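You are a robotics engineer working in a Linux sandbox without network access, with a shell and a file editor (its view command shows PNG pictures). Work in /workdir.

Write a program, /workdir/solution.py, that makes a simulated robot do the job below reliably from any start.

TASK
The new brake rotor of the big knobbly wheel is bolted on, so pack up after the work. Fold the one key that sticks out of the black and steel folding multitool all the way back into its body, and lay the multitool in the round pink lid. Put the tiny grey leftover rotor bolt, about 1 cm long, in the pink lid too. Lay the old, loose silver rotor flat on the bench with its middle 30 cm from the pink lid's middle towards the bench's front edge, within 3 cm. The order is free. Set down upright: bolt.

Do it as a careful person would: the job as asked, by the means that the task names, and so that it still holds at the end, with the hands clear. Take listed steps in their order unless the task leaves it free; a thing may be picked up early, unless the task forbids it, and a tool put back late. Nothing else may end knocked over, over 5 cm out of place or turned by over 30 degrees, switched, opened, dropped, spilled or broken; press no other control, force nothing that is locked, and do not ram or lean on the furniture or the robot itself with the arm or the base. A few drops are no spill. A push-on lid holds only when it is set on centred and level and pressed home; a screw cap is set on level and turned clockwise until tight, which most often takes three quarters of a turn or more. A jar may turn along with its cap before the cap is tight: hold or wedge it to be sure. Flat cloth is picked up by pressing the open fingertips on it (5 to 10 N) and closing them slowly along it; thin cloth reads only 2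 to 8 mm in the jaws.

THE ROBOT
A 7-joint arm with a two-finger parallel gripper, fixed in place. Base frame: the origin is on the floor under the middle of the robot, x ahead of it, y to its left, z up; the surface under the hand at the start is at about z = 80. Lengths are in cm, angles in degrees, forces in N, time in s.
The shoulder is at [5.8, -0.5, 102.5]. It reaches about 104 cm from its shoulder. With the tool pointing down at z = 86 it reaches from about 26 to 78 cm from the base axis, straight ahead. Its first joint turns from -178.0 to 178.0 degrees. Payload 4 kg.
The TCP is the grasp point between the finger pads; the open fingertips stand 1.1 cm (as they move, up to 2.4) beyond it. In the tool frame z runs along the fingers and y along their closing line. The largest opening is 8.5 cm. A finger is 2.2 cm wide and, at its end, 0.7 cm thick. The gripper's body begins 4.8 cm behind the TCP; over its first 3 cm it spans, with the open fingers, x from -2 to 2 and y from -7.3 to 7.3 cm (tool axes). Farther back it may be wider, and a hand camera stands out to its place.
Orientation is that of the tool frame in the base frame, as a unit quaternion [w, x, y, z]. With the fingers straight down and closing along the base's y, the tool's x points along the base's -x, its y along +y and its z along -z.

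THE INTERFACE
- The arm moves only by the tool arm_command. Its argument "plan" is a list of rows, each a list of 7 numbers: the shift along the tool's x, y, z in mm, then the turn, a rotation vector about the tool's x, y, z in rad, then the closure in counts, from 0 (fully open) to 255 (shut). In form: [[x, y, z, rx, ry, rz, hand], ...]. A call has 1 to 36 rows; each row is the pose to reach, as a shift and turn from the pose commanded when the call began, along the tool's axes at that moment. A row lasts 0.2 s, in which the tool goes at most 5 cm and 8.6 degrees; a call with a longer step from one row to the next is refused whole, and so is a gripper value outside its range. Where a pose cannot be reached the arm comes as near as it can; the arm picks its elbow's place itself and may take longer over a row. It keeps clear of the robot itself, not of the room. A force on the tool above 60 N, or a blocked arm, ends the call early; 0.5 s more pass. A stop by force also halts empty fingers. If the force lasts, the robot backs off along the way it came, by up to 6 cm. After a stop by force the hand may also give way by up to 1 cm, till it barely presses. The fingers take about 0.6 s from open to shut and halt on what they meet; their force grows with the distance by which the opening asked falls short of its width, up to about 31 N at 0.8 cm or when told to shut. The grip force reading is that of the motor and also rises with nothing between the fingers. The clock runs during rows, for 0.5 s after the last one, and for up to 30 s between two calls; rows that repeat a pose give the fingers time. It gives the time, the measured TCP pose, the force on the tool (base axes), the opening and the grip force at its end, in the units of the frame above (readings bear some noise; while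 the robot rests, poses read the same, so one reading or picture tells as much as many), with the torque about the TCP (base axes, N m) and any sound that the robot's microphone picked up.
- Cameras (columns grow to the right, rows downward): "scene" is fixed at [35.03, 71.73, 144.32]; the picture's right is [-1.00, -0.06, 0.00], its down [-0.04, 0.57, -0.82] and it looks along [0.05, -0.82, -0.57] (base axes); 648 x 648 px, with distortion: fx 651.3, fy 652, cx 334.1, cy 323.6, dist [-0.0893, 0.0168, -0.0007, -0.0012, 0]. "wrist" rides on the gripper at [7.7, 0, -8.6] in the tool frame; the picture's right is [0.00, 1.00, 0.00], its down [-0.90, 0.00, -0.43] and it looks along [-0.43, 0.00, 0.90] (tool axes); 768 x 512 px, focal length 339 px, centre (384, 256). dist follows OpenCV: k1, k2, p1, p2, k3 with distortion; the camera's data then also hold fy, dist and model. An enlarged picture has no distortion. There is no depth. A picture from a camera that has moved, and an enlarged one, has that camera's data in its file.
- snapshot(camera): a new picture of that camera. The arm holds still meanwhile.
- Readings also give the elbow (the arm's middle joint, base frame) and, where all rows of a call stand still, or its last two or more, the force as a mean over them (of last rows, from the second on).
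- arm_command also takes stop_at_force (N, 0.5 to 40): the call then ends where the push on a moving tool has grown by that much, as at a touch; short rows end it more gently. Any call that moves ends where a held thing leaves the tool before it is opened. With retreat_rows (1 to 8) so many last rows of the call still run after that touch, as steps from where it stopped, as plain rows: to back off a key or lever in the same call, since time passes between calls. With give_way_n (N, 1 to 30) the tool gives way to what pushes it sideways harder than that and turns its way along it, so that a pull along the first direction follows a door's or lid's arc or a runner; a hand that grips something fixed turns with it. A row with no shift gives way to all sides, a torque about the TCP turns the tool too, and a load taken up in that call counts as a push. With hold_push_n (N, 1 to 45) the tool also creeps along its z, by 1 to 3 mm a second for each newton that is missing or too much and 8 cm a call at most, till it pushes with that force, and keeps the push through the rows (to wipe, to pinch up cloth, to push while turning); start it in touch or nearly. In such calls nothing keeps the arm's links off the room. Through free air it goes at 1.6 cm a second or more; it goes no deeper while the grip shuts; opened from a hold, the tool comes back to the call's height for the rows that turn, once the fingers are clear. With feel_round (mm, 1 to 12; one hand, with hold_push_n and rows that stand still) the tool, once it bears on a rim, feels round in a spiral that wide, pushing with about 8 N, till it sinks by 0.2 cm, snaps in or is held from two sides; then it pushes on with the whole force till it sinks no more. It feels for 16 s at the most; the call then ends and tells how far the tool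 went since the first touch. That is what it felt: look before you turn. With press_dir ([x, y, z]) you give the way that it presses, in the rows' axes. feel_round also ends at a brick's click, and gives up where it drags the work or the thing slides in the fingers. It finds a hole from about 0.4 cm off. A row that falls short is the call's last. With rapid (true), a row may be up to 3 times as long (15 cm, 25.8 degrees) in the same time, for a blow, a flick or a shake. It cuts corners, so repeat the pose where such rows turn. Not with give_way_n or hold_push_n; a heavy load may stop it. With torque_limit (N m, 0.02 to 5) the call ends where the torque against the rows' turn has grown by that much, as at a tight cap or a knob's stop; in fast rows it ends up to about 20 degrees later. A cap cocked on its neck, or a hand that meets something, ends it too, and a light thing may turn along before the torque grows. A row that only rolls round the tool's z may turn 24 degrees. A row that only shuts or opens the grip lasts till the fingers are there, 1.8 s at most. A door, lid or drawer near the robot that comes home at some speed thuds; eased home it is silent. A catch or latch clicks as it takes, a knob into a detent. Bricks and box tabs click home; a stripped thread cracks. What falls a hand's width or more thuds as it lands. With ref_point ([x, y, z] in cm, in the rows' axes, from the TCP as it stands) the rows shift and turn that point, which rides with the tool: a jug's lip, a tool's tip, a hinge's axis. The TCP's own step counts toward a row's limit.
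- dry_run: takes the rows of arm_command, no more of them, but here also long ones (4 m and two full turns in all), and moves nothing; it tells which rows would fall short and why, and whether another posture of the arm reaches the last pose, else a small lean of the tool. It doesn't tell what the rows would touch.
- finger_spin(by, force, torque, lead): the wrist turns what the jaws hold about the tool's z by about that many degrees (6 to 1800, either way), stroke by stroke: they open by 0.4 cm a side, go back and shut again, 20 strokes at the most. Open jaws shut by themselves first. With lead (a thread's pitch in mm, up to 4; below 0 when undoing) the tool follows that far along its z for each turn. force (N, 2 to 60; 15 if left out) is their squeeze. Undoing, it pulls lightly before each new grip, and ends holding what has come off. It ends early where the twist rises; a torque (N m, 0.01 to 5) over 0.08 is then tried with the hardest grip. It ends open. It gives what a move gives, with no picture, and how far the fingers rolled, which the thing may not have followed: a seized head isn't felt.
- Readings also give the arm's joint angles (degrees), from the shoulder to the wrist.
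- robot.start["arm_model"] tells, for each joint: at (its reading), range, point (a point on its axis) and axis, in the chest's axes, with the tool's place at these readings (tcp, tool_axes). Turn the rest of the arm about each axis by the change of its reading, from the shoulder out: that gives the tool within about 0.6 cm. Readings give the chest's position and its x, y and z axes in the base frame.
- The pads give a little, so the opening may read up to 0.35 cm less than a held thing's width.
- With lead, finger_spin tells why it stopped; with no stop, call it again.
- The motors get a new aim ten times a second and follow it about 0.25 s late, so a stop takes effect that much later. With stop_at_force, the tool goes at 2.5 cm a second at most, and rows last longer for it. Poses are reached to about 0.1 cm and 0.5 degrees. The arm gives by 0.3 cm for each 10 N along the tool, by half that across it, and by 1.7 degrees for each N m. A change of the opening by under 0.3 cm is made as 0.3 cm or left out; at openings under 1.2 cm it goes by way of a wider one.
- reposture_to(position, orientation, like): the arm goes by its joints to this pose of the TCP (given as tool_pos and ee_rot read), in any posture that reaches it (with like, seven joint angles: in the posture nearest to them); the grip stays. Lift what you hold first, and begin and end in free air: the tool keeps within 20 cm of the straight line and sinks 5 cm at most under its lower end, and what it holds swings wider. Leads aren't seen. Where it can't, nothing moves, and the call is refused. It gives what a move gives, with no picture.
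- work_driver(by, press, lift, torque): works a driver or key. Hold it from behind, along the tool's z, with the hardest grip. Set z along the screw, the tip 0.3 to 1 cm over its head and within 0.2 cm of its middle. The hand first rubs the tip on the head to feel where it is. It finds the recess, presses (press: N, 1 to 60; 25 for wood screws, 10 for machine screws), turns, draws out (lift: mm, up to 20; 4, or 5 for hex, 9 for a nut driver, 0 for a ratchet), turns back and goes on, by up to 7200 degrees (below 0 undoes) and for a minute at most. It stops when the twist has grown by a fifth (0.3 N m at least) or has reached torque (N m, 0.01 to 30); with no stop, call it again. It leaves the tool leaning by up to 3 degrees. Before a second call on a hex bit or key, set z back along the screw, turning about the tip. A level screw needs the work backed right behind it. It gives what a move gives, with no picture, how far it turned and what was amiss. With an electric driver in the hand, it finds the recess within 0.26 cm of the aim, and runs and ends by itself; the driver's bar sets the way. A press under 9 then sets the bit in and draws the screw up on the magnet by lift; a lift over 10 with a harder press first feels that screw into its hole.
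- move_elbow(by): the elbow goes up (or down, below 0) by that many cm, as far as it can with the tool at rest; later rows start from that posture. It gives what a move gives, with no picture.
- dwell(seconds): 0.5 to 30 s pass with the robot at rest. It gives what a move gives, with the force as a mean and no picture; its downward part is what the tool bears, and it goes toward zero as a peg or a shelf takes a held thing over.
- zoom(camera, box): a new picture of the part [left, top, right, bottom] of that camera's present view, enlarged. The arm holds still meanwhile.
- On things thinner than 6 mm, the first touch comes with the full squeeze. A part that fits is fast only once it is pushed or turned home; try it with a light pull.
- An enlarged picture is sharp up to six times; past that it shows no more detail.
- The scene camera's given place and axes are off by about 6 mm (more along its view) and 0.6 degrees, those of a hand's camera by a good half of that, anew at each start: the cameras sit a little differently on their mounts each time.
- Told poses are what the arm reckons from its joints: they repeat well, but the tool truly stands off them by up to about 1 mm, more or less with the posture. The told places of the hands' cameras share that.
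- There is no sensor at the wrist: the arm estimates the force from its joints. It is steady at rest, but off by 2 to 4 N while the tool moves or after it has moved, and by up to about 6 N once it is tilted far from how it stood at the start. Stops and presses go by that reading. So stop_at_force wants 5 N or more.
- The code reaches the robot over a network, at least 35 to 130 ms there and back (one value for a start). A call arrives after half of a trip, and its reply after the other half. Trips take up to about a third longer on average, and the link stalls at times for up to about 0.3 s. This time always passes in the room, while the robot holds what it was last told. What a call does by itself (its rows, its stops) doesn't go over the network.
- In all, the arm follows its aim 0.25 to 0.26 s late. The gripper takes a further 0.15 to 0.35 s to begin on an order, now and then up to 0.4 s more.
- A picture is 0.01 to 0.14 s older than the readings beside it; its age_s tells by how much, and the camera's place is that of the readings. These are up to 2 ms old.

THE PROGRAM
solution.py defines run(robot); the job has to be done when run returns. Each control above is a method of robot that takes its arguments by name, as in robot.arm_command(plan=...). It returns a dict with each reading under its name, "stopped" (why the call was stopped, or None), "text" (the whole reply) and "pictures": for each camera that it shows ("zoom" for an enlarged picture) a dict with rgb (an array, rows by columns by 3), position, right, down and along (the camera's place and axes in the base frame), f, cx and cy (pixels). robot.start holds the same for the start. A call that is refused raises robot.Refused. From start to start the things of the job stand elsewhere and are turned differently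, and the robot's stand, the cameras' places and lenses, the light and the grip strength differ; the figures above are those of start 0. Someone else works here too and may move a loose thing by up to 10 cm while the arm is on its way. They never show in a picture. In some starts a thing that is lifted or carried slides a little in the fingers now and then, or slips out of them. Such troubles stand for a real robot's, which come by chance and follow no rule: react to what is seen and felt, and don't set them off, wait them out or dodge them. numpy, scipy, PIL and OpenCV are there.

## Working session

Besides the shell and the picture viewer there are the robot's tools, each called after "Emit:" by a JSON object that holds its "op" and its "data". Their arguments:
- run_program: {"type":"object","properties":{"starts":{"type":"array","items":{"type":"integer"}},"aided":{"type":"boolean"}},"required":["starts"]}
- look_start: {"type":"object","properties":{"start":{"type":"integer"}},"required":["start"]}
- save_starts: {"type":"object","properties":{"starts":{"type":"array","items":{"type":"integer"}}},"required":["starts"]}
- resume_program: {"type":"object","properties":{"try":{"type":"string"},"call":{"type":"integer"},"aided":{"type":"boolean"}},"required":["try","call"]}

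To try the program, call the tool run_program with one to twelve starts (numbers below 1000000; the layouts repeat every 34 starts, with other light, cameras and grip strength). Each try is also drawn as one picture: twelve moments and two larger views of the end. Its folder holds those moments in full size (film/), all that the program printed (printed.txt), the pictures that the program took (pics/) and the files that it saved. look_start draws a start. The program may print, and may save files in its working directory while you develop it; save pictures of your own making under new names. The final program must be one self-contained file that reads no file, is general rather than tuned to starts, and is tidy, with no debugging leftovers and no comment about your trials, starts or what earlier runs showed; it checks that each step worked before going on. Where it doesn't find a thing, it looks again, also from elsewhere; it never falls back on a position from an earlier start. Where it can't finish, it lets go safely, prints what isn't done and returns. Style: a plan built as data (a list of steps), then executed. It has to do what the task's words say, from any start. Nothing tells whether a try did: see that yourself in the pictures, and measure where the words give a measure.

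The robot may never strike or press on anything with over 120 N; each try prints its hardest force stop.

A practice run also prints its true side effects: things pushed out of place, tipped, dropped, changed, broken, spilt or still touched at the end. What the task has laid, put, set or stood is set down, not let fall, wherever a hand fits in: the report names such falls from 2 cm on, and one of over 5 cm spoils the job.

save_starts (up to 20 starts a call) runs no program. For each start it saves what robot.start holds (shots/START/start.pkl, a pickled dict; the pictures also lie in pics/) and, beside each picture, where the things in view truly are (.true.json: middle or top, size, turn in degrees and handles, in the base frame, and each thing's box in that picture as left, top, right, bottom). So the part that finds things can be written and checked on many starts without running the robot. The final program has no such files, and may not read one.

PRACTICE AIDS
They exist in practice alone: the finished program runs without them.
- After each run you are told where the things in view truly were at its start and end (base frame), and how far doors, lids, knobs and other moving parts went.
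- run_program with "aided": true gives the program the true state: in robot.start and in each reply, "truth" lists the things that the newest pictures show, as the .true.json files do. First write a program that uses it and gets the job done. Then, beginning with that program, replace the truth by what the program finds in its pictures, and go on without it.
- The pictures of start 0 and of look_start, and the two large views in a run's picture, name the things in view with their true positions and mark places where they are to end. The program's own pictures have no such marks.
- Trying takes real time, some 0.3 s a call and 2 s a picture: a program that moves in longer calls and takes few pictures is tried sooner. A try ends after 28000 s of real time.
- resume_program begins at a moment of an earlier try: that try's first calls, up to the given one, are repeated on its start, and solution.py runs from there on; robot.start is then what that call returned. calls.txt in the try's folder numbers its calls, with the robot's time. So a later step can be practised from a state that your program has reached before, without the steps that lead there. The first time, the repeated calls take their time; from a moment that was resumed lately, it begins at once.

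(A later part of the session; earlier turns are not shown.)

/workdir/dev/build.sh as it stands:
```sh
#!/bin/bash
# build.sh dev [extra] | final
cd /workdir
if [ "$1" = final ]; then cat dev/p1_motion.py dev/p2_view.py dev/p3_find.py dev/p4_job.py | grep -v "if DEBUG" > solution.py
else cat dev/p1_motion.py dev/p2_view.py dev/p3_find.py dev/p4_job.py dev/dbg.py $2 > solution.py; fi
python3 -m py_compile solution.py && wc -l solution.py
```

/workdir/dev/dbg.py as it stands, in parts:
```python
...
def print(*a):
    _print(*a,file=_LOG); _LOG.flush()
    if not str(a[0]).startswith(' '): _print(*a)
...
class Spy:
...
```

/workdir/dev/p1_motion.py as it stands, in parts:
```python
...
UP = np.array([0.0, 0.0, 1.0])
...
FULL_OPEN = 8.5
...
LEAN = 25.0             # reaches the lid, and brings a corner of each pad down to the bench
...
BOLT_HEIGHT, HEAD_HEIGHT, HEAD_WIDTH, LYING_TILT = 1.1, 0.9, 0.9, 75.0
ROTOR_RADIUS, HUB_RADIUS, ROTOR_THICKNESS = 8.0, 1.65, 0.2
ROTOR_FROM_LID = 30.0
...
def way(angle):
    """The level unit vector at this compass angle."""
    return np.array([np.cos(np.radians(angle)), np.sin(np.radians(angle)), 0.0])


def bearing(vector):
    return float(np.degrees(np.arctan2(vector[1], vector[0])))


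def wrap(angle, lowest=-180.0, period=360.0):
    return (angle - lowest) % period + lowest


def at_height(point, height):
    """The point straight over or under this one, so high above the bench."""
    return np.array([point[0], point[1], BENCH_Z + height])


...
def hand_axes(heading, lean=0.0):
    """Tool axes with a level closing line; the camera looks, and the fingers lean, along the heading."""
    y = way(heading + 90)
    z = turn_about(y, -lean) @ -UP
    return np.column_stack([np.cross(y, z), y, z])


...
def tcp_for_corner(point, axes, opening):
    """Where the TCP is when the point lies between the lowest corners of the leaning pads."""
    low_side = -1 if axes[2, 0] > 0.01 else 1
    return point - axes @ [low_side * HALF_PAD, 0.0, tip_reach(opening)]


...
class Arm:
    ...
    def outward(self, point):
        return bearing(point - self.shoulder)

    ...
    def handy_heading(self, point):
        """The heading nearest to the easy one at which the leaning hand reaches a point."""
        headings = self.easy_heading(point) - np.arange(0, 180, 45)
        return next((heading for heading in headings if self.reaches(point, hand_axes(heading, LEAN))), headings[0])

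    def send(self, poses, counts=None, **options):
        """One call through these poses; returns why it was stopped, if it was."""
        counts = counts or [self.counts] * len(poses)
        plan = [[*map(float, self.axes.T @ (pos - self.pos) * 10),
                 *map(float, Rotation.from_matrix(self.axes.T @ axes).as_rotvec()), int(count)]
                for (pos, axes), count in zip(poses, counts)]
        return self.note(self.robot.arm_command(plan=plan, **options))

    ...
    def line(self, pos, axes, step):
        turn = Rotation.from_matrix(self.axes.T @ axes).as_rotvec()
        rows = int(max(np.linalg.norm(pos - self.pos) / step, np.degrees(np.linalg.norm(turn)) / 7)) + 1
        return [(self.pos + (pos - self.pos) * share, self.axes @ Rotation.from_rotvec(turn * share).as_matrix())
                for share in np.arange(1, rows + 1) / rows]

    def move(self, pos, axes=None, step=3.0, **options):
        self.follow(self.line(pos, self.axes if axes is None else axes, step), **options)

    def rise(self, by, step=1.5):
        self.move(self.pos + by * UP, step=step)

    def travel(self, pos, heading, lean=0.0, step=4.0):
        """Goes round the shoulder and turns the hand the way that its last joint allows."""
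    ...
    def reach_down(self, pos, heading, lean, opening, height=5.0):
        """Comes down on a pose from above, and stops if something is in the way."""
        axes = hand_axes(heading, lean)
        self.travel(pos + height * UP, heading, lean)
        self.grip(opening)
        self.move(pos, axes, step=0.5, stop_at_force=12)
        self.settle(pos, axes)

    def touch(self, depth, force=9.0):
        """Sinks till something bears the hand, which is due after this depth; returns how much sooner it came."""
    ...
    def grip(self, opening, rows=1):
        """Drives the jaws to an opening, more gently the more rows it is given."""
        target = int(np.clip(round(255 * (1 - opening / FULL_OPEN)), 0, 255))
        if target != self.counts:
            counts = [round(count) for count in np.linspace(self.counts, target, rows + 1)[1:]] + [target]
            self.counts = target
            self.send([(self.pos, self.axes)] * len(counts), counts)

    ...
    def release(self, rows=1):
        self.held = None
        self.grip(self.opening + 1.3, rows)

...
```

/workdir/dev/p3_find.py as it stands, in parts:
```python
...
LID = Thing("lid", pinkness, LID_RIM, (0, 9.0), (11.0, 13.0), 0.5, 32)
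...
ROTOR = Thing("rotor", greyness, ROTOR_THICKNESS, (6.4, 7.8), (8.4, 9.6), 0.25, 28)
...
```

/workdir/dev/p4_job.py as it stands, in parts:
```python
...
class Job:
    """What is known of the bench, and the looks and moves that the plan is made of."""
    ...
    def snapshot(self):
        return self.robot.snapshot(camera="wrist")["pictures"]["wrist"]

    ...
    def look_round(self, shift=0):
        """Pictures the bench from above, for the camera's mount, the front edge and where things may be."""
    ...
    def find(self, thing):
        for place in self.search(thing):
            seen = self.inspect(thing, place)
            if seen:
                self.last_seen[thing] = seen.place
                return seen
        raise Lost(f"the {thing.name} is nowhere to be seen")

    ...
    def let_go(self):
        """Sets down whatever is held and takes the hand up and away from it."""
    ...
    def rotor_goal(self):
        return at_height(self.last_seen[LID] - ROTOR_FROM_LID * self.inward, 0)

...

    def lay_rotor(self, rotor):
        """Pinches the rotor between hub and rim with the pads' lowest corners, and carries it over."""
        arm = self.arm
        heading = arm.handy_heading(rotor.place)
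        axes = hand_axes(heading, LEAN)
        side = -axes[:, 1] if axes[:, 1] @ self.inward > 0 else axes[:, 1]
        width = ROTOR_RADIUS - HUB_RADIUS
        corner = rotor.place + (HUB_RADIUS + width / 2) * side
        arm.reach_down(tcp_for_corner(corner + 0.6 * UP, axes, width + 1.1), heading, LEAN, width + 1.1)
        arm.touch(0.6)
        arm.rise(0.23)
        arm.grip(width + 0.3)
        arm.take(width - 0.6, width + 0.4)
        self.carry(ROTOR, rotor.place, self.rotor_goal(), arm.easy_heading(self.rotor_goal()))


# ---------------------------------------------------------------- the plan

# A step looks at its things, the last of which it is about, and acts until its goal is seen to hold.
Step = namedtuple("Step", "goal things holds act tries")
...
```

View /workdir/start0/pics/000_scene.png

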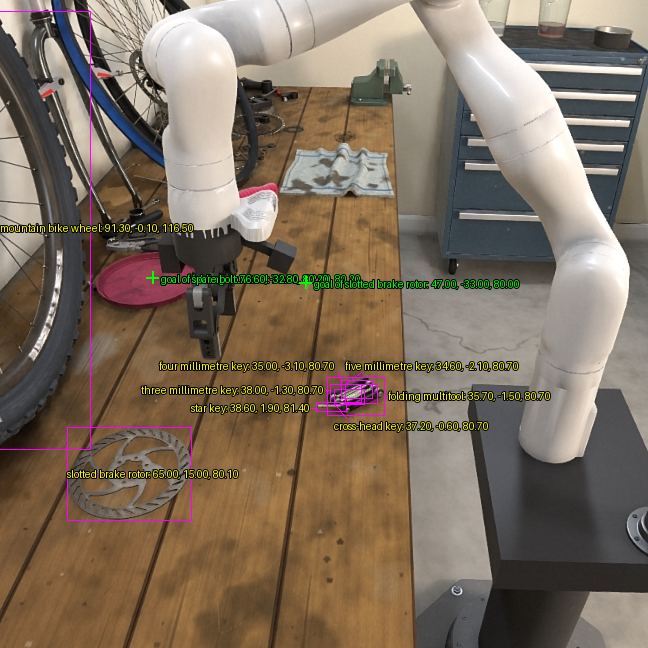

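```bash
cd /workdir; cat > dev/x2.py <<'E'

def run(robot):
    robot=Spy(robot); job=Job(robot); arm=job.arm; job.look_round(); rng=np.random.default_rng(1)
    job.find(LID); home=job.find(ROTOR).place; home=home-6*job.inward
    N='slotted brake rotor'; L=25
    def truth():
        robot.snapshot(camera='wrist'); T=robot.T[N]; return at_height(T['centre'],0),T['yaw']
    for kind in ('hub','rim','hub'):
      for rel in range(0,60,5):
        rotor=job.find(ROTOR); yaw=robot.T[N]['yaw']
        h0=arm.handy_heading(rotor.place); a=hand_axes(h0,L); side=-a[:,1] if a[:,1]@job.inward>0 else a[:,1]
        d=wrap(yaw+rel-bearing(side),-50,60); heading=h0+d; side=way(bearing(side)+d); axes=hand_axes(heading,L)
        inner=HUB_RADIUS if kind=='hub' else 6.0
        width = ROTOR_RADIUS - inner
        corner = rotor.place + (inner + width / 2) * side
        arm.reach_down(tcp_for_corner(corner + 0.6 * UP, axes, width + 1.1), heading, L, width + 1.1)
        t=arm.touch(0.6); z0=arm.pos[2]
        if kind=='hub': arm.rise(0.15); arm.grip(width + 0.3)
        f1=robot.last['wrist_force'][2]
        arm.grip(width-1.2); s=f"{kind} rel {rel} t {t:.2f} F {f1} {robot.last['wrist_force'][2]} dz {arm.pos[2]-z0:.2f} op {arm.opening} gf {arm.squeeze}"
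        ok='miss'
        if arm.opening>width-0.6 and arm.squeeze>8:
            arm.held=arm.opening
            try:
                arm.rise(1.0,step=0.3); p=arm.pos.copy(); d=home-rotor.place; d[2]=0
                arm.travel(p+d+12*way(bearing(job.inward)-90),heading,L,step=2.5); arm.travel(p+d,heading,L,step=2.5); job.last_seen[ROTOR]=home
                s+=f" op2 {arm.opening} tilt {robot.T[N]['tilt']}"; arm.touch(0.9); ok='OK'
            except Trouble: ok='slip'
        arm.release(); arm.rise(5)
        print(' X',ok,s)
E
dev/build.sh dev dev/x2.py
```

```text
917 solution.py
```

Emit:
{"op": "run_program", "data": {"starts": [11,8], "aided": true}}

```text
start 11: the program ran to its end; ended at 930 s after 563 calls; force stops 0; side effects: none; picture: runs/016_start11/film.png
truly, at the start (base frame, cm): star key middle [39.5, 33.5, 81.4], turned to 152.0 degrees (shut 0.0, open 180.0); folding multitool middle [35.9, 30.9, 80.7], turned 25.0 degrees; pink lid top [73.8, 34.5, 80.2], turned -45.0 degrees; spare bolt middle [53.0, 10.3, 80.5], turned -71.0 degrees; slotted brake rotor middle [32.6, 59.2, 80.1], turned -39.0 degrees; front bench boards top [28.3, 35.4, 80.0], turned -45.0 degrees; three millimetre key middle [38.2, 30.5, 80.7], turned to -0.0 degrees (shut 0.0, open 180.0); four millimetre key middle [34.8, 29.5, 80.7], turned to -0.0 degrees (shut 0.0, open 180.0); cross-head key middle [37.6, 31.4, 80.7], turned to -0.0 degrees (shut 0.0, open 180.0); five millimetre key middle [34.6, 30.6, 80.7], turned to -0.0 degrees (shut 0.0, open 180.0)
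truly, at the end (base frame, cm): star key middle [39.5, 33.5, 81.4], turned to 152.0 degrees (shut 0.0, open 180.0); folding multitool middle [35.9, 30.9, 80.7], turned 25.0 degrees; pink lid top [73.8, 34.5, 80.2], turned -45.0 degrees; slotted brake rotor middle [28.4, 55.0, 80.1], turned -41.0 degrees; five millimetre key middle [34.6, 30.6, 80.7], turned to -0.0 degrees (shut 0.0, open 180.0); cross-head key middle [37.6, 31.4, 80.7], turned to -0.0 degrees (shut 0.0, open 180.0); four millimetre key middle [34.8, 29.5, 80.7], turned to -0.0 degrees (shut 0.0, open 180.0); three millimetre key middle [38.2, 30.5, 80.7], turned to -0.0 degrees (shut 0.0, open 180.0); rotor bolt middle [58.0, 66.5, 115.4], turned -43.0 degrees; adjustable spanner middle [25.4, 101.7, 80.6], turned -116.0 degrees
truly, parts that move: star key turns from 0 (shut) to 180 (open) degrees: 152 at the start, 152 to 152 on the way, 152 at the end; three millimetre key turns from 0 (shut) to 180 (open) degrees: -0 at the start, -0 to -0 on the way, -0 at the end; four millimetre key turns from 0 (shut) to 180 (open) degrees: -0 at the start, -0 to -0 on the way, -0 at the end; cross-head key turns from 0 (shut) to 180 (open) degrees: -0 at the start, -0 to -0 on the way, -0 at the end; five millimetre key turns from 0 (shut) to 180 (open) degrees: -0 at the start, -0 to -0 on the way, -0 at the end; thinnest hex key turns from 0 (shut) to 180 (open) degrees: -0 at the start, -0 to -0 on the way, -0 at the end; pliers handle turns from 0 (shut) to 32 (open) degrees: 0 at the start, 0 to 0 on the way, 0 at the end; inner race turns from 0 (shut) to 360 (open) degrees: 0 at the start, 0 to 0 on the way, 0 at the end

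start 8: the program ran to its end; ended at 1002 s after 605 calls; force stops 0; side effects: none; picture: runs/016_start8/film.png
truly, at the start (base frame, cm): star key middle [46.0, -24.6, 81.4], turned to 152.0 degrees (shut 0.0, open 180.0); folding multitool middle [48.5, -20.9, 80.7], turned -135.0 degrees; pink lid top [71.6, -27.8, 80.2], turned -90.0 degrees; spare bolt middle [33.6, -34.6, 80.5], turned -26.0 degrees; slotted brake rotor middle [58.4, 21.0, 80.1], turned 23.0 degrees; front bench boards top [40.0, 5.0, 80.0], turned -90.0 degrees; cross-head key middle [47.1, -22.0, 80.7], turned to -0.0 degrees (shut 0.0, open 180.0); five millimetre key middle [49.6, -20.2, 80.7], turned to -0.0 degrees (shut 0.0, open 180.0); four millimetre key middle [49.0, -19.2, 80.7], turned to -0.0 degrees (shut 0.0, open 180.0); thinnest hex key middle [51.0, -20.3, 80.7], turned to -0.0 degrees (shut 0.0, open 180.0)
truly, at the end (base frame, cm): star key middle [46.0, -24.6, 81.4], turned to 152.0 degrees (shut 0.0, open 180.0); folding multitool middle [48.5, -20.9, 80.7], turned -135.0 degrees; pink lid top [71.6, -27.8, 80.2], turned -90.0 degrees; slotted brake rotor middle [52.6, 16.8, 80.1], turned 24.0 degrees; adjustable spanner middle [84.9, 54.0, 80.6], turned -161.0 degrees; rotor bolt middle [83.0, 6.0, 115.4], turned -88.0 degrees; four millimetre key middle [49.0, -19.2, 80.7], turned to -0.0 degrees (shut 0.0, open 180.0)
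truly, parts that move: star key turns from 0 (shut) to 180 (open) degrees: 152 at the start, 152 to 152 on the way, 152 at the end; cross-head key turns from 0 (shut) to 180 (open) degrees: -0 at the start, -0 to -0 on the way, -0 at the end; five millimetre key turns from 0 (shut) to 180 (open) degrees: -0 at the start, -0 to -0 on the way, -0 at the end; four millimetre key turns from 0 (shut) to 180 (open) degrees: -0 at the start, -0 to -0 on the way, -0 at the end; thinnest hex key turns from 0 (shut) to 180 (open) degrees: -0 at the start, -0 to -0 on the way, -0 at the end; three millimetre key turns from 0 (shut) to 180 (open) degrees: -0 at the start, -0 to -0 on the way, -0 at the end; mountain bike axle turns from 0 (shut) to 360 (open) degrees: -0 at the start, -0 to -0 on the way, -0 at the end; pliers handle turns from 0 (shut) to 32 (open) degrees: 0 at the start, 0 to 0 on the way, 0 at the end
```

```bash
cd /workdir; for s in 11 8; do grep "^ X" runs/016_start$s/dbg.txt | sort -k3,3 -k5,5n; echo; done
```

```text
 X miss hub rel 0 t 0.03 F 2.4 9.8 dz 0.70 op 4.8 gf 2.6
 X miss hub rel 0 t 0.04 F 2.9 6.4 dz 0.50 op 5.47 gf 17.6
 X miss hub rel 5 t -0.06 F 2.7 1.1 dz 0.74 op 5.15 gf 0.1
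 X miss hub rel 5 t 0.08 F 2.8 9.5 dz 0.63 op 5.18 gf 1.9
 X miss hub rel 10 t -0.01 F 3.7 7.2 dz 0.68 op 5.18 gf 1.2
 X miss hub rel 10 t 0.07 F 1.9 -0.4 dz 0.71 op 5.12 gf 0.5
 X miss hub rel 15 t -0.01 F 1.8 2.5 dz 0.70 op 5.12 gf 0.4
 X miss hub rel 15 t 0.00 F 3.2 8.3 dz 0.68 op 5.18 gf 2.2
 X miss hub rel 20 t -0.05 F 2.4 1.1 dz 0.71 op 5.09 gf 0.6
 X miss hub rel 20 t 0.05 F 1.7 6.7 dz 0.68 op 5.18 gf 0.6
 X OK hub rel 25 t 0.04 F 3.7 5.5 dz 0.35 op 6.11 gf 27.5 op2 6.11 tilt 1
 X slip hub rel 25 t 0.18 F 1.0 3.9 dz 0.25 op 6.11 gf 24.9
 X OK hub rel 30 t 0.03 F 3.6 3.8 dz 0.33 op 6.11 gf 25.9 op2 6.11 tilt 0
 X OK hub rel 30 t 0.06 F 1.5 2.8 dz 0.35 op 6.11 gf 27.1 op2 6.11 tilt 1
 X miss hub rel 35 t 0.03 F -0.5 9.7 dz 0.77 op 4.64 gf 2.2
 X slip hub rel 35 t 0.06 F 3.5 7.0 dz 0.43 op 6.08 gf 25.2
 X miss hub rel 40 t 0.05 F 1.6 8.6 dz 0.63 op 5.15 gf 4.3
 X miss hub rel 40 t 0.10 F 4.1 3.7 dz 0.83 op 4.22 gf 1.2
 X miss hub rel 45 t 0.05 F 2.8 7.5 dz 0.66 op 5.25 gf 1.4
 X miss hub rel 45 t 0.06 F 2.1 0.9 dz 0.69 op 5.18 gf 0.2
 X miss hub rel 50 t 0.03 F 1.7 3.2 dz 0.68 op 5.15 gf 0.6
 X miss hub rel 50 t 0.29 F 2.8 4.4 dz 0.66 op 4.22 gf 0.9
 X OK hub rel 55 t 0.01 F 2.6 3.6 dz 0.36 op 6.27 gf 27.7 op2 6.27 tilt 1
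 X OK hub rel 55 t 0.03 F 2.1 3.0 dz 0.34 op 6.27 gf 26.8 op2 6.27 tilt 0
 X miss rim rel 0 t 0.08 F 2.1 5.6 dz 0.23 op 0.7 gf 0.0
 X slip rim rel 5 t 0.12 F 2.0 2.9 dz 0.07 op 1.73 gf 21.9
 X slip rim rel 10 t 0.07 F 1.4 2.7 dz 0.09 op 1.73 gf 22.2
 X miss rim rel 15 t 0.24 F 2.9 3.0 dz 0.06 op 0.7 gf 0.0
 X miss rim rel 20 t 0.23 F 3.3 3.7 dz 0.09 op 0.8 gf 0.1
 X miss rim rel 25 t 0.22 F 2.3 3.1 dz 0.12 op 0.67 gf 0.0
 X miss rim rel 30 t 0.32 F 3.4 3.1 dz 0.10 op 0.8 gf 0.5
 X miss rim rel 35 t 0.07 F 2.7 4.2 dz 0.21 op 0.77 gf 0.1
 X miss rim rel 40 t 0.06 F 1.2 4.9 dz 0.25 op 0.7 gf 0.1
 X slip rim rel 45 t 0.03 F 1.3 1.7 dz 0.11 op 1.76 gf 23.2
 X OK rim rel 50 t -0.02 F 3.0 5.0 dz 0.07 op 1.73 gf 26.5 op2 1.73 tilt 0
 X slip rim rel 55 t 0.08 F 1.7 3.1 dz 0.10 op 1.66 gf 20.4

 X OK hub rel 0 t -0.04 F 3.4 4.8 dz 0.30 op 6.28 gf 20.5 op2 6.28 tilt 0
 X slip hub rel 0 t -0.02 F 4.4 4.3 dz 0.32 op 6.28 gf 20.6
 X miss hub rel 5 t -0.02 F 2.7 8.4 dz 0.63 op 5.29 gf 2.1
 X miss hub rel 5 t -0.12 F 2.9 10.3 dz 0.64 op 5.41 gf 3.4
 X miss hub rel 10 t -0.05 F 3.0 8.4 dz 0.46 op 5.45 gf 4.9
 X miss hub rel 10 t 0.04 F 3.0 8.4 dz 0.63 op 5.41 gf 4.0
 X miss hub rel 15 t -0.04 F 3.3 9.5 dz 0.68 op 5.29 gf 2.9
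 X miss hub rel 15 t 0.01 F 3.1 7.8 dz 0.65 op 5.31 gf 2.2
 X miss hub rel 20 t 0.04 F 2.9 9.9 dz 0.61 op 5.36 gf 3.3
 X miss hub rel 20 t 0.05 F 3.7 9.4 dz 0.69 op 5.31 gf 2.9
 X OK hub rel 25 t 0.02 F 1.9 3.7 dz 0.36 op 6.16 gf 18.7 op2 6.16 tilt 0
 X slip hub rel 25 t -0.02 F 4.1 5.7 dz 0.42 op 6.12 gf 18.8
 X OK hub rel 30 t -0.03 F 5.4 4.0 dz 0.38 op 6.12 gf 20.0 op2 6.12 tilt 0
 X OK hub rel 30 t -0.06 F 1.8 6.8 dz 0.36 op 6.12 gf 19.4 op2 6.12 tilt 0
 X slip hub rel 35 t -0.04 F 2.7 3.3 dz 0.38 op 6.12 gf 19.9
 X slip hub rel 35 t -0.04 F 2.9 6.0 dz 0.34 op 6.12 gf 17.6
 X miss hub rel 40 t -0.04 F 0.0 9.5 dz 0.68 op 5.24 gf 3.0
 X miss hub rel 40 t -0.04 F 3.3 7.7 dz 0.67 op 5.41 gf 4.8
 X miss hub rel 45 t 0.01 F 4.1 11.4 dz 0.64 op 5.24 gf 3.9
 X slip hub rel 45 t 0.03 F 2.8 8.2 dz 0.38 op 6.07 gf 16.9
 X miss hub rel 50 t -0.04 F 3.4 10.2 dz 0.69 op 5.2 gf 2.5
 X slip hub rel 50 t -0.09 F 3.4 5.9 dz 0.42 op 6.05 gf 18.1
 X OK hub rel 55 t -0.04 F 4.8 5.8 dz 0.30 op 6.28 gf 20.9 op2 6.28 tilt 0
 X slip hub rel 55 t 0.02 F 2.5 5.8 dz 0.34 op 6.28 gf 20.5
 X slip rim rel 0 t -0.02 F 2.5 3.5 dz 0.10 op 1.73 gf 16.7
 X slip rim rel 5 t 0.02 F 1.5 3.2 dz 0.10 op 1.79 gf 20.6
 X slip rim rel 10 t -0.03 F 3.0 3.6 dz 0.08 op 1.73 gf 15.7
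 X miss rim rel 15 t 0.17 F 1.7 2.6 dz 0.10 op 0.71 gf 0.1
 X miss rim rel 20 t 0.21 F 3.2 3.4 dz 0.06 op 0.76 gf 0.1
 X miss rim rel 25 t 0.13 F 2.9 2.6 dz 0.09 op 0.71 gf 0.4
 X miss rim rel 30 t 0.16 F 3.2 4.8 dz 0.10 op 0.87 gf 0.9
 X slip rim rel 35 t -0.05 F 1.8 4.4 dz 0.08 op 1.77 gf 16.5
 X slip rim rel 40 t 0.03 F 0.7 2.2 dz 0.10 op 1.77 gf 19.7
 X slip rim rel 45 t -0.03 F 3.2 4.4 dz 0.09 op 1.68 gf 15.4
 X miss rim rel 50 t 0.02 F 0.2 3.7 dz 0.25 op 0.87 gf 0.9
 X miss rim rel 55 t 0.03 F 2.0 4.9 dz 0.24 op 0.92 gf 0.5
```

```bash
cd /workdir; cat > dev/x3.py <<'E'

def run(robot):
    robot=Spy(robot); job=Job(robot); arm=job.arm; job.look_round()
    job.find(LID); home=job.find(ROTOR).place; goal=job.rotor_goal()
    N='slotted brake rotor'
    V=[dict(dz=0.0,step=1.5),dict(dz=0.1,step=1.5),dict(dz=0.2,step=1.5),dict(dz=0.1,step=0.8),dict(dz=0.,step=1.5,hold=5),dict(dz=-0.05,step=1.5)]
    for v in V:
      for to in (goal,home-3*job.inward):
        rotor=job.find(ROTOR); d=to-rotor.place; ang=bearing(d)
        heading=wrap(ang,arm.outward((to+rotor.place)/2)-215,180); lean=-LEAN if abs(wrap(heading-ang))<90 else LEAN
        axes=hand_axes(heading,lean)
        try:
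            arm.reach_down(tcp_for_corner(rotor.place-8.0*way(ang)+0.6*UP,axes,FULL_OPEN),heading,lean,FULL_OPEN)
            t=arm.touch(0.6); z0=arm.pos[2]
            end=tcp_for_corner(to-6.85*way(ang),axes,FULL_OPEN); end[2]=z0-v['dz']
            poses=[(np.append(p[:2],end[2]),a) for p,a in arm.line(end,axes,v['step'])]
            kw=dict(hold_push_n=v['hold'],press_dir=list(map(float,axes.T@-UP))) if 'hold' in v else dict(stop_at_force=25) if v['step']<1 else {}
            s=''
            for k in range(0,len(poses),12):
                st=arm.send([(np.append(p[:2],arm.pos[2]) if 'hold' in v else p,a) for p,a in poses[k:k+12]],**kw); s+=f" [z{arm.pos[2]-z0:.2f} F{robot.last['wrist_force']} {(st or '')[:30]}]"
            arm.move(arm.pos-0.7*way(ang)+0.7*UP); arm.rise(6)
        except Trouble as e: s=str(e); job.let_go()
        job.last_seen[ROTOR]=at_height(robot.T[N]['centre'],0); r=job.find(ROTOR); e=r.place-to
        print(' X',v,'lean',lean,'t %.2f'%t,'err along %.1f across %.1f'%(e@way(ang),e@way(ang+90)),s)
E
dev/build.sh dev dev/x3.py
```

```text
911 solution.py
```

Emit:
{"op": "run_program", "data": {"starts": [11,8], "aided": true}}

```text
start 11: the program ran to its end; ended at 416 s after 211 calls; force stops 0; side effects: spare bolt tipped; picture: runs/017_start11/film.png
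truly, at the start (base frame, cm): star key middle [39.5, 33.5, 81.4], turned to 152.0 degrees (shut 0.0, open 180.0); folding multitool middle [35.9, 30.9, 80.7], turned 25.0 degrees; pink lid top [73.8, 34.5, 80.2], turned -45.0 degrees; spare bolt middle [53.0, 10.3, 80.5], turned -71.0 degrees; slotted brake rotor middle [32.6, 59.2, 80.1], turned -39.0 degrees; front bench boards top [28.3, 35.4, 80.0], turned -45.0 degrees; three millimetre key middle [38.2, 30.5, 80.7], turned to -0.0 degrees (shut 0.0, open 180.0); four millimetre key middle [34.8, 29.5, 80.7], turned to -0.0 degrees (shut 0.0, open 180.0); cross-head key middle [37.6, 31.4, 80.7], turned to -0.0 degrees (shut 0.0, open 180.0); five millimetre key middle [34.6, 30.6, 80.7], turned to -0.0 degrees (shut 0.0, open 180.0)
truly, at the end (base frame, cm): star key middle [37.5, 22.6, 81.4], turned to 152.0 degrees (shut 0.0, open 180.0); pink lid top [73.8, 34.5, 80.2], turned -45.0 degrees; slotted brake rotor middle [31.6, 56.5, 80.1], turned -24.0 degrees; rotor bolt middle [58.0, 66.5, 115.4], turned -43.0 degrees; rotor bolt middle [57.6, 67.6, 117.3], turned -43.0 degrees; wavy brake rotor middle [59.1, 66.0, 117.3], turned -43.0 degrees; rotor bolt middle [58.8, 67.1, 119.1], turned -43.0 degrees; rotor bolt middle [60.4, 65.6, 119.0], turned -43.0 degrees; mountain bike wheel middle [61.0, 68.0, 116.5], turned -43.0 degrees; mountain bike axle middle [62.1, 69.2, 116.0], turned to -0.0 degrees (shut 0.0, open 360.0)
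truly, parts that move: star key turns from 0 (shut) to 180 (open) degrees: 152 at the start, 152 to 152 on the way, 152 at the end; three millimetre key turns from 0 (shut) to 180 (open) degrees: -0 at the start, -0 to -0 on the way, -0 at the end; four millimetre key turns from 0 (shut) to 180 (open) degrees: -0 at the start, -0 to -0 on the way, -0 at the end; cross-head key turns from 0 (shut) to 180 (open) degrees: -0 at the start, -0 to -0 on the way, -0 at the end; five millimetre key turns from 0 (shut) to 180 (open) degrees: -0 at the start, -0 to -0 on the way, -0 at the end; thinnest hex key turns from 0 (shut) to 180 (open) degrees: -0 at the start, -0 to -0 on the way, -0 at the end; pliers handle turns from 0 (shut) to 32 (open) degrees: 0 at the start, 0 to 0 on the way, 0 at the end; inner race turns from 0 (shut) to 360 (open) degrees: 0 at the start, 0 to 0 on the way, 0 at the end

start 8: the program ran to its end; ended at 427 s after 213 calls; force stops 0; side effects: none; picture: runs/017_start8/film.png
truly, at the start (base frame, cm): star key middle [46.0, -24.6, 81.4], turned to 152.0 degrees (shut 0.0, open 180.0); folding multitool middle [48.5, -20.9, 80.7], turned -135.0 degrees; pink lid top [71.6, -27.8, 80.2], turned -90.0 degrees; spare bolt middle [33.6, -34.6, 80.5], turned -26.0 degrees; slotted brake rotor middle [58.4, 21.0, 80.1], turned 23.0 degrees; front bench boards top [40.0, 5.0, 80.0], turned -90.0 degrees; cross-head key middle [47.1, -22.0, 80.7], turned to -0.0 degrees (shut 0.0, open 180.0); five millimetre key middle [49.6, -20.2, 80.7], turned to -0.0 degrees (shut 0.0, open 180.0); four millimetre key middle [49.0, -19.2, 80.7], turned to -0.0 degrees (shut 0.0, open 180.0); thinnest hex key middle [51.0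, -20.3, 80.7], turned to -0.0 degrees (shut 0.0, open 180.0)
truly, at the end (base frame, cm): star key middle [63.6, 20.7, 81.4], turned to 153.0 degrees (shut 0.0, open 180.0); folding multitool middle [67.0, 23.6, 80.7], turned -151.0 degrees; pink lid top [71.6, -27.8, 80.2], turned -90.0 degrees; slotted brake rotor middle [50.3, -4.5, 80.1], turned 132.0 degrees; front bench boards top [40.0, 5.0, 80.0], turned -90.0 degrees; cross-head key middle [65.3, 23.0, 80.7], turned to -0.0 degrees (shut 0.0, open 180.0); three millimetre key middle [64.7, 23.8, 80.7], turned to -0.0 degrees (shut 0.0, open 180.0); five millimetre key middle [68.2, 24.0, 80.7], turned to -0.0 degrees (shut 0.0, open 180.0); thinnest hex key middle [69.6, 23.5, 80.7], turned to -0.0 degrees (shut 0.0, open 180.0); four millimetre key middle [68.0, 25.0, 80.7], turned to -0.0 degrees (shut 0.0, open 180.0); pink tub lid middle [71.6, -27.8, 80.6], turned -90.0 degrees; rotor bolt middle [83.1, 3.8, 115.3], turned -88.0 degrees; rotor bolt middle [83.0, 6.0, 115.4], turned -88.0 degrees; wavy brake rotor middle [83.4, 4.9, 117.3], turned -88.0 degrees
truly, parts that move: star key turns from 0 (shut) to 180 (open) degrees: 152 at the start, 152 to 153 on the way, 153 at the end; cross-head key turns from 0 (shut) to 180 (open) degrees: -0 at the start, -0 to -0 on the way, -0 at the end; five millimetre key turns from 0 (shut) to 180 (open) degrees: -0 at the start, -0 to -0 on the way, -0 at the end; four millimetre key turns from 0 (shut) to 180 (open) degrees: -0 at the start, -0 to -0 on the way, -0 at the end; thinnest hex key turns from 0 (shut) to 180 (open) degrees: -0 at the start, -0 to -0 on the way, -0 at the end; three millimetre key turns from 0 (shut) to 180 (open) degrees: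 -0 at the start, -0 to -0 on the way, -0 at the end; mountain bike axle turns from 0 (shut) to 360 (open) degrees: -0 at the start, -0 to -0 on the way, -0 at the end; pliers handle turns from 0 (shut) to 32 (open) degrees: 0 at the start, 0 to 0 on the way, 0 at the end
```

```bash
cd /workdir; for s in 11 8; do grep "^ X" runs/017_start$s/dbg.txt | cut -c1-330; echo; done
```

```text
 X {'dz': 0.0, 'step': 1.5} lean -25.0 t 0.09 err along -12.8 across 0.3  [z0.14 F[0.1, 1.2, 2.2] ] [z0.15 F[0.6, 1.4, 4.7] ] [z0.14 F[-1.3, 3.0, 6.9] ]
 X {'dz': 0.0, 'step': 1.5} lean 25.0 t 0.00 err along -4.1 across -1.9  [z0.16 F[1.0, -0.7, 4.4] ] [z0.10 F[0.9, -1.4, 6.3] ] [z0.14 F[-0.4, -2.5, 7.4] ]
 X {'dz': 0.1, 'step': 1.5} lean -25.0 t 0.03 err along -0.1 across -0.1  [z-0.04 F[-0.5, 2.4, 4.5] ] [z-0.04 F[0.4, 1.6, 5.6] ] [z-0.04 F[-0.7, 2.4, 5.3] ]
 X {'dz': 0.1, 'step': 1.5} lean 25.0 t 0.01 err along -0.2 across 0.3  [z0.00 F[1.0, -3.1, 5.7] ] [z-0.03 F[1.0, -2.6, 4.8] ] [z-0.01 F[2.1, -2.0, 4.7] ]
 X {'dz': 0.2, 'step': 1.5} lean -25.0 t 0.06 err along -0.1 across 0.0  [z-0.01 F[-1.8, 2.2, 6.0] ] [z-0.02 F[-1.2, 3.1, 8.1] ] [z-0.03 F[-1.9, 4.6, 9.4] ]
 X {'dz': 0.2, 'step': 1.5} lean 25.0 t -0.08 err along -0.2 across 0.2  [z-0.04 F[0.7, -4.5, 6.8] ] [z-0.02 F[0.4, -3.2, 5.9] ] [z-0.02 F[3.0, -3.9, 9.1] ]
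 X {'dz': 0.1, 'step': 0.8} lean -25.0 t 0.04 err along -0.1 across -0.1  [z-0.01 F[-0.3, 2.4, 3.2] ] [z-0.01 F[0.3, 2.4, 5.1] ] [z-0.02 F[0.1, 2.4, 4.9] ] [z-0.02 F[-1.5, 1.8, 7.9] ] [z-0.02 F[-3.1, 3.7, 8.5] ] [z-0.03 F[-1.8, 4.5, 8.7] ]
 X {'dz': 0.1, 'step': 0.8} lean 25.0 t -0.03 err along -0.2 across 0.2  [z0.00 F[0.8, -1.9, 4.0] ] [z0.00 F[1.4, -4.0, 5.0] ] [z0.00 F[1.8, -4.4, 6.7] ] [z0.00 F[2.3, -3.0, 8.1] ] [z-0.01 F[2.4, -4.1, 8.0] ] [z0.00 F[1.7, -6.1, 9.7] ]
 X {'dz': 0.0, 'step': 1.5, 'hold': 5} lean -25.0 t 0.04 err along -0.0 across -0.2  [z0.00 F[-1.9, 2.1, 6.8] ] [z-0.01 F[-1.1, 2.9, 5.8] ] [z-0.02 F[-1.4, 1.0, 5.2] ]
 X {'dz': 0.0, 'step': 1.5, 'hold': 5} lean 25.0 t 0.00 err along -0.1 across 0.2  [z-0.01 F[1.1, -1.7, 4.9] ] [z-0.03 F[1.7, -1.8, 4.8] ] [z-0.03 F[1.4, -2.3, 4.1] ]
 X {'dz': -0.05, 'step': 1.5} lean -25.0 t 0.01 err along -3.1 across 2.3  [z0.16 F[-1.6, 2.1, 3.8] ] [z0.16 F[-0.5, 2.5, 4.9] ] [z0.05 F[0.5, 2.7, 3.9] ]
 X {'dz': -0.05, 'step': 1.5} lean 25.0 t -0.07 err along -1.0 across -0.7  [z0.13 F[2.1, -1.9, 4.4] ] [z0.18 F[1.0, -4.1, 7.6] ] [z0.14 F[2.2, -3.1, 9.0] ]

 X {'dz': 0.0, 'step': 1.5} lean -25.0 t -0.06 err along -11.6 across 0.8  [z0.16 F[2.5, 4.1, 1.7] ] [z0.19 F[2.0, 3.5, 6.4] ] [z0.03 F[1.7, 4.1, 8.5] ]
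 X {'dz': 0.0, 'step': 1.5} lean 25.0 t 0.41 err along -28.4 across 5.9  [z0.24 F[-1.8, 0.5, 8.3] ] [z0.09 F[-1.3, 0.2, 7.2] ] [z0.04 F[-0.8, 0.2, 8.4] ]
 X {'dz': 0.1, 'step': 1.5} lean -25.0 t -0.03 err along -0.0 across 0.1  [z-0.01 F[0.1, 5.3, 6.0] ] [z0.00 F[2.5, 6.0, 8.2] ]
 X {'dz': 0.1, 'step': 1.5} lean 25.0 t -0.04 err along -0.1 across 0.1  [z0.00 F[-2.5, -0.6, 5.2] ] [z0.00 F[-2.8, 0.3, 9.2] ] [z0.02 F[-1.1, -2.0, 8.4] ]
 X {'dz': 0.2, 'step': 1.5} lean -25.0 t -0.01 err along 0.0 across 0.1  [z0.00 F[0.3, 5.1, 5.8] ] [z0.00 F[1.2, 6.2, 6.6] ] [z-0.01 F[2.5, 7.6, 10.8] ]
 X {'dz': 0.2, 'step': 1.5} lean 25.0 t -0.03 err along -0.2 across -0.0  [z0.01 F[-2.3, -0.2, 6.2] ] [z-0.02 F[-2.1, -1.8, 8.9] ] [z-0.03 F[-3.5, -1.9, 11.2] ]
 X {'dz': 0.1, 'step': 0.8} lean -25.0 t 0.02 err along 0.1 across -0.0  [z0.00 F[0.1, 3.4, 4.4] ] [z-0.01 F[1.5, 5.1, 5.1] ] [z0.00 F[2.8, 5.0, 6.9] ] [z0.00 F[1.2, 5.9, 7.2] ] [z0.00 F[-0.3, 9.8, 13.5] ] [z-0.03 F[1.4, 7.4, 12.5] ]
 X {'dz': 0.1, 'step': 0.8} lean 25.0 t -0.15 err along 0.1 across -0.0  [z-0.01 F[-2.8, 0.4, 3.9] ] [z0.00 F[-2.9, -0.5, 6.4] ] [z-0.02 F[-2.8, -2.6, 9.1] ] [z0.00 F[-2.2, -2.5, 9.1] ] [z-0.01 F[-0.2, -1.4, 11.4] ] [z-0.01 F[-3.4, -0.4, 10.8] ]
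 X {'dz': 0.0, 'step': 1.5, 'hold': 5} lean -25.0 t -0.03 err along 0.0 across 0.1  [z0.01 F[1.2, 6.0, 5.6] ] [z0.01 F[1.6, 3.8, 6.2] ] [z0.00 F[2.2, 4.9, 7.0] ]
 X {'dz': 0.0, 'step': 1.5, 'hold': 5} lean 25.0 t -0.03 err along -0.1 across 0.0  [z-0.01 F[-3.6, -1.0, 5.5] ] [z0.00 F[-1.2, -0.7, 4.4] ] [z-0.02 F[-3.5, 1.4, 6.2] ]
 X {'dz': -0.05, 'step': 1.5} lean -25.0 t 0.01 err along -6.0 across 2.6  [z0.18 F[0.0, 3.7, 5.2] ] [z0.15 F[1.0, 3.0, 6.6] ] [z0.18 F[0.7, 4.5, 5.9] ]
 X {'dz': -0.05, 'step': 1.5} lean 25.0 t -0.01 err along -26.0 across -0.4  [z0.11 F[0.2, 0.9, 3.6] ] [z0.00 F[-2.8, 2.8, 1.3] ] [z0.10 F[-2.2, 1.9, 0.6] ]
```

```bash
cd /workdir; python3 - <<'E'
import re
p=open('dev/p4_job.py').read()
a=p.index('    def lay_rotor(self, rotor):'); b=p.index('# ---------------------------------------------------------------- the plan')
p=p[:a]+'''    def lay_rotor(self, rotor):
        """The rotor is too thin to pinch safely, so both fingertips slide it over, skimming the bench."""
        arm = self.arm
        goal = self.rotor_goal()
        angle = bearing(goal - rotor.place)
        heading = wrap(angle, arm.outward((goal + rotor.place) / 2) - 215, 180)
        lean = -LEAN * np.sign(way(heading) @ way(angle))
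        axes = hand_axes(heading, lean)
        behind = np.sqrt(ROTOR_RADIUS ** 2 - (FULL_OPEN / 2) ** 2) * way(angle)
        start, end = (tcp_for_corner(place - behind, axes, FULL_OPEN) for place in (rotor.place, goal))
        arm.reach_down(start - 1.2 * way(angle) + 0.6 * UP, heading, lean, FULL_OPEN)
        arm.touch(0.6)
        self.last_seen[ROTOR] = goal
        arm.move(end, axes, step=2.0, hold_push_n=5, press_dir=list(map(float, -axes[2])), stop_at_force=20)
        arm.move(arm.pos + UP - way(angle))
        arm.rise(6)


'''+p[b:]
open('dev/p4_job.py','w').write(p)
p=open('dev/p1_motion.py').read()
p=p.replace("ROTOR_RADIUS, HUB_RADIUS, ROTOR_THICKNESS = 8.0, 1.65, 0.2","ROTOR_RADIUS, ROTOR_THICKNESS = 8.0, 0.2")
open('dev/p1_motion.py','w').write(p)
E
dev/build.sh dev
```

```text
889 solution.py
```

Emit:
{"op": "run_program", "data": {"starts": [0,5,22,8], "aided": true}}

```text
start 0: the program ran to its end; ended at 327 s after 193 calls; force stops 0; side effects: spare bolt tipped; picture: runs/018_start0/film.png
truly, at the start (base frame, cm): star key middle [38.6, 1.9, 81.4], turned to 152.0 degrees (shut 0.0, open 180.0); folding multitool middle [35.7, -1.5, 80.7], turned 39.0 degrees; pink lid top [76.6, -32.8, 80.2], turned -90.0 degrees; slotted brake rotor middle [65.0, 15.0, 80.1], turned -90.0 degrees; front bench boards top [45.0, 0.0, 80.0], turned -90.0 degrees; three millimetre key middle [38.0, -1.3, 80.7], turned to -0.0 degrees (shut 0.0, open 180.0); cross-head key middle [37.2, -0.6, 80.7], turned to -0.0 degrees (shut 0.0, open 180.0); five millimetre key middle [34.6, -2.1, 80.7], turned to -0.0 degrees (shut 0.0, open 180.0); four millimetre key middle [35.0, -3.1, 80.7], turned to -0.0 degrees (shut 0.0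, open 180.0); mountain bike wheel middle [91.3, -0.1, 116.5], turned -88.0 degrees
truly, at the end (base frame, cm): star key middle [76.1, -31.0, 80.9], turned to -0.0 degrees (shut 0.0, open 180.0); folding multitool middle [77.8, -31.4, 80.9], turned 142.0 degrees; pink lid top [76.6, -32.8, 80.2], turned -90.0 degrees; spare bolt middle [49.5, -40.6, 80.3], turned 97.0 degrees; slotted brake rotor middle [46.7, -32.8, 80.1], turned -86.0 degrees; front bench boards top [45.0, 0.0, 80.0], turned -90.0 degrees
truly, parts that move: star key turns from 0 (shut) to 180 (open) degrees: 152 at the start, -0 to 152.1 on the way, -0 at the end; three millimetre key turns from 0 (shut) to 180 (open) degrees: -0 at the start, -0 to -0 on the way, -0 at the end; cross-head key turns from 0 (shut) to 180 (open) degrees: -0 at the start, -0 to -0 on the way, -0 at the end; five millimetre key turns from 0 (shut) to 180 (open) degrees: -0 at the start, -0 to -0 on the way, -0 at the end; four millimetre key turns from 0 (shut) to 180 (open) degrees: -0 at the start, -0 to -0 on the way, -0 at the end; thinnest hex key turns from 0 (shut) to 180 (open) degrees: -0 at the start, -0 to -0 on the way, -0 at the end; pliers handle turns from 0 (shut) to 32 (open) degrees: 0 at the start, 0 to 0 on the way, 0 at the end; inner race turns from 0 (shut) to 360 (open) degrees: 0 at the start, 0 to 0 on the way, 0 at the end
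Working on 'the bolt stands in the lid': the fingers missed it and read 0.0 cm.
Working on 'the bolt stands in the lid': the bolt lies on its side.
Working on 'the bolt stands in the lid': the bolt lies on its side.
Not done: the bolt stands in the lid.
time 327 calls 193

start 5: the program ran to its end; ended at 296 s after 175 calls; force stops 0; side effects: spare bolt tipped; picture: runs/018_start5/film.png
truly, at the start (base frame, cm): star key middle [49.1, 15.3, 81.4], turned to 152.0 degrees (shut 0.0, open 180.0); folding multitool middle [44.7, 16.3, 80.7], turned -23.0 degrees; pink lid top [73.8, 34.5, 80.2], turned -45.0 degrees; spare bolt middle [52.7, 12.7, 80.5], turned -150.0 degrees; slotted brake rotor middle [31.8, 60.1, 80.1], turned -45.0 degrees; front bench boards top [28.3, 35.4, 80.0], turned -45.0 degrees; thinnest hex key middle [43.2, 18.4, 80.7], turned to -0.0 degrees (shut 0.0, open 180.0); five millimetre key middle [43.6, 17.0, 80.7], turned to -0.0 degrees (shut 0.0, open 180.0); four millimetre key middle [42.9, 16.1, 80.7], turned to -0.0 degrees (shut 0.0, open 180.0)
truly, at the end (base frame, cm): star key middle [72.0, 35.3, 80.9], turned to -0.0 degrees (shut 0.0, open 180.0); folding multitool middle [73.3, 36.5, 80.9], turned -166.0 degrees; pink lid top [73.8, 34.6, 80.2], turned -45.0 degrees; spare bolt middle [60.4, 10.7, 80.4], turned -35.0 degrees; slotted brake rotor middle [52.7, 13.4, 80.1], turned -41.0 degrees; front bench boards top [28.3, 35.4, 80.0], turned -45.0 degrees
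truly, parts that move: star key turns from 0 (shut) to 180 (open) degrees: 152 at the start, -0 to 152.2 on the way, -0 at the end; thinnest hex key turns from 0 (shut) to 180 (open) degrees: -0 at the start, -0 to -0 on the way, -0 at the end; five millimetre key turns from 0 (shut) to 180 (open) degrees: -0 at the start, -0 to -0 on the way, -0 at the end; four millimetre key turns from 0 (shut) to 180 (open) degrees: -0 at the start, -0 to -0 on the way, -0 at the end; mountain bike axle turns from 0 (shut) to 360 (open) degrees: -0 at the start, -0 to -0 on the way, -0 at the end; cross-head key turns from 0 (shut) to 180 (open) degrees: -0 at the start, -0 to -0 on the way, -0 at the end; three millimetre key turns from 0 (shut) to 180 (open) degrees: -0 at the start, -0 to -0 on the way, -0 at the end; pliers handle turns from 0 (shut) to 32 (open) degrees: 0 at the start, 0 to 0 on the way, 0 at the end
Working on 'the bolt stands in the lid': it slipped out of the fingers.
Working on 'the bolt stands in the lid': the bolt lies on its side.
Working on 'the bolt stands in the lid': the bolt lies on its side.
Not done: the bolt stands in the lid.
time 296 calls 175

start 22: the program ran to its end; ended at 306 s after 179 calls; force stops 0; side effects: spare bolt tipped; barrel adjuster was pushed out of place; picture: runs/018_start22/film.png
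truly, at the start (base frame, cm): star key middle [26.9, 24.6, 81.4], turned to 152.0 degrees (shut 0.0, open 180.0); folding multitool middle [26.2, 20.2, 80.7], turned 70.0 degrees; pink lid top [70.3, 38.1, 80.2], turned -45.0 degrees; spare bolt middle [40.4, 14.2, 80.5], turned -92.0 degrees; slotted brake rotor middle [28.3, 63.7, 80.1], turned -45.0 degrees; front bench boards top [24.7, 38.9, 80.0], turned -45.0 degrees; cross-head key middle [27.1, 21.7, 80.7], turned to -0.0 degrees (shut 0.0, open 180.0); three millimetre key middle [28.1, 21.5, 80.7], turned to -0.0 degrees (shut 0.0, open 180.0); five millimetre key middle [25.5, 19.1, 80.7], turned to -0.0 degrees (shut 0.0, open 180.0); thinnest hex key middle [24.2, 18.6, 80.7], turned to -0.0 degrees (shut 0.0, open 180.0); four millimetre key middle [26.5, 18.4, 80.7], turned to -0.0 degrees (shut 0.0, open 180.0)
truly, at the end (base frame, cm): star key middle [68.4, 38.8, 80.9], turned to -0.0 degrees (shut 0.0, open 180.0); folding multitool middle [69.7, 40.0, 80.9], turned -162.0 degrees; pink lid top [70.4, 38.2, 80.2], turned -45.0 degrees; spare bolt middle [45.3, 10.2, 80.3], turned 18.0 degrees; slotted brake rotor middle [49.6, 17.3, 80.1], turned -40.0 degrees; front bench boards top [24.7, 38.9, 80.0], turned -45.0 degrees; cross-head key middle [68.0, 39.8, 80.9], turned to -0.0 degrees (shut 0.0, open 180.0); three millimetre key middle [67.5, 40.7, 80.9], turned to -0.0 degrees (shut 0.0, open 180.0)
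truly, parts that move: star key turns from 0 (shut) to 180 (open) degrees: 152 at the start, -0 to 152.1 on the way, -0 at the end; cross-head key turns from 0 (shut) to 180 (open) degrees: -0 at the start, -0 to -0 on the way, -0 at the end; three millimetre key turns from 0 (shut) to 180 (open) degrees: -0 at the start, -0 to -0 on the way, -0 at the end; five millimetre key turns from 0 (shut) to 180 (open) degrees: -0 at the start, -0 to -0 on the way, -0 at the end; thinnest hex key turns from 0 (shut) to 180 (open) degrees: -0 at the start, -0 to -0 on the way, -0 at the end; four millimetre key turns from 0 (shut) to 180 (open) degrees: -0 at the start, -0 to -0 on the way, -0 at the end; pliers handle turns from 0 (shut) to 32 (open) degrees: 0 at the start, 0 to 0 on the way, 0 at the end; inner race turns from 0 (shut) to 360 (open) degrees: 0 at the start, 0 to 0 on the way, 0 at the end
Working on 'the bolt stands in the lid': the fingers missed it and read 0.0 cm.
Working on 'the bolt stands in the lid': the bolt lies on its side.
Working on 'the bolt stands in the lid': the bolt lies on its side.
Not done: the bolt stands in the lid.
time 306 calls 179

start 8: the program ran to its end; ended at 370 s after 205 calls; force stops 0; side effects: none; picture: runs/018_start8/film.png
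truly, at the start (base frame, cm): star key middle [46.0, -24.6, 81.4], turned to 152.0 degrees (shut 0.0, open 180.0); folding multitool middle [48.5, -20.9, 80.7], turned -135.0 degrees; pink lid top [71.6, -27.8, 80.2], turned -90.0 degrees; spare bolt middle [33.6, -34.6, 80.5], turned -26.0 degrees; slotted brake rotor middle [58.4, 21.0, 80.1], turned 23.0 degrees; front bench boards top [40.0, 5.0, 80.0], turned -90.0 degrees; cross-head key middle [47.1, -22.0, 80.7], turned to -0.0 degrees (shut 0.0, open 180.0); five millimetre key middle [49.6, -20.2, 80.7], turned to -0.0 degrees (shut 0.0, open 180.0); four millimetre key middle [49.0, -19.2, 80.7], turned to -0.0 degrees (shut 0.0, open 180.0); thinnest hex key middle [51.0, -20.3, 80.7], turned to -0.0 degrees (shut 0.0, open 180.0)
truly, at the end (base frame, cm): star key middle [71.3, -26.1, 80.9], turned to -0.0 degrees (shut 0.0, open 180.0); folding multitool middle [73.1, -26.4, 80.9], turned 144.0 degrees; pink lid top [71.6, -27.8, 80.2], turned -90.0 degrees; spare bolt middle [69.1, -31.2, 80.7], turned -2.0 degrees; slotted brake rotor middle [41.5, -27.9, 80.1], turned 19.0 degrees; front bench boards top [40.0, 5.0, 80.0], turned -90.0 degrees; cross-head key middle [71.8, -25.2, 80.9], turned to -0.0 degrees (shut 0.0, open 180.0); pink tub lid middle [71.6, -27.8, 80.6], turned -90.0 degrees
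truly, parts that move: star key turns from 0 (shut) to 180 (open) degrees: 152 at the start, -0 to 152 on the way, -0 at the end; cross-head key turns from 0 (shut) to 180 (open) degrees: -0 at the start, -0 to -0 on the way, -0 at the end; five millimetre key turns from 0 (shut) to 180 (open) degrees: -0 at the start, -0 to -0 on the way, -0 at the end; four millimetre key turns from 0 (shut) to 180 (open) degrees: -0 at the start, -0 to -0 on the way, -0 at the end; thinnest hex key turns from 0 (shut) to 180 (open) degrees: -0 at the start, -0 to -0 on the way, -0 at the end; three millimetre key turns from 0 (shut) to 180 (open) degrees: -0 at the start, -0 to -0 on the way, -0 at the end; mountain bike axle turns from 0 (shut) to 360 (open) degrees: -0 at the start, -0 to -0 on the way, -0 at the end; pliers handle turns from 0 (shut) to 32 (open) degrees: 0 at the start, 0 to 0 on the way, 0 at the end
Working on 'the key is folded into the multitool': it slipped out of the fingers.
Working on 'the key is folded into the multitool': it slipped out of the fingers.
All done.
time 370 calls 205
```

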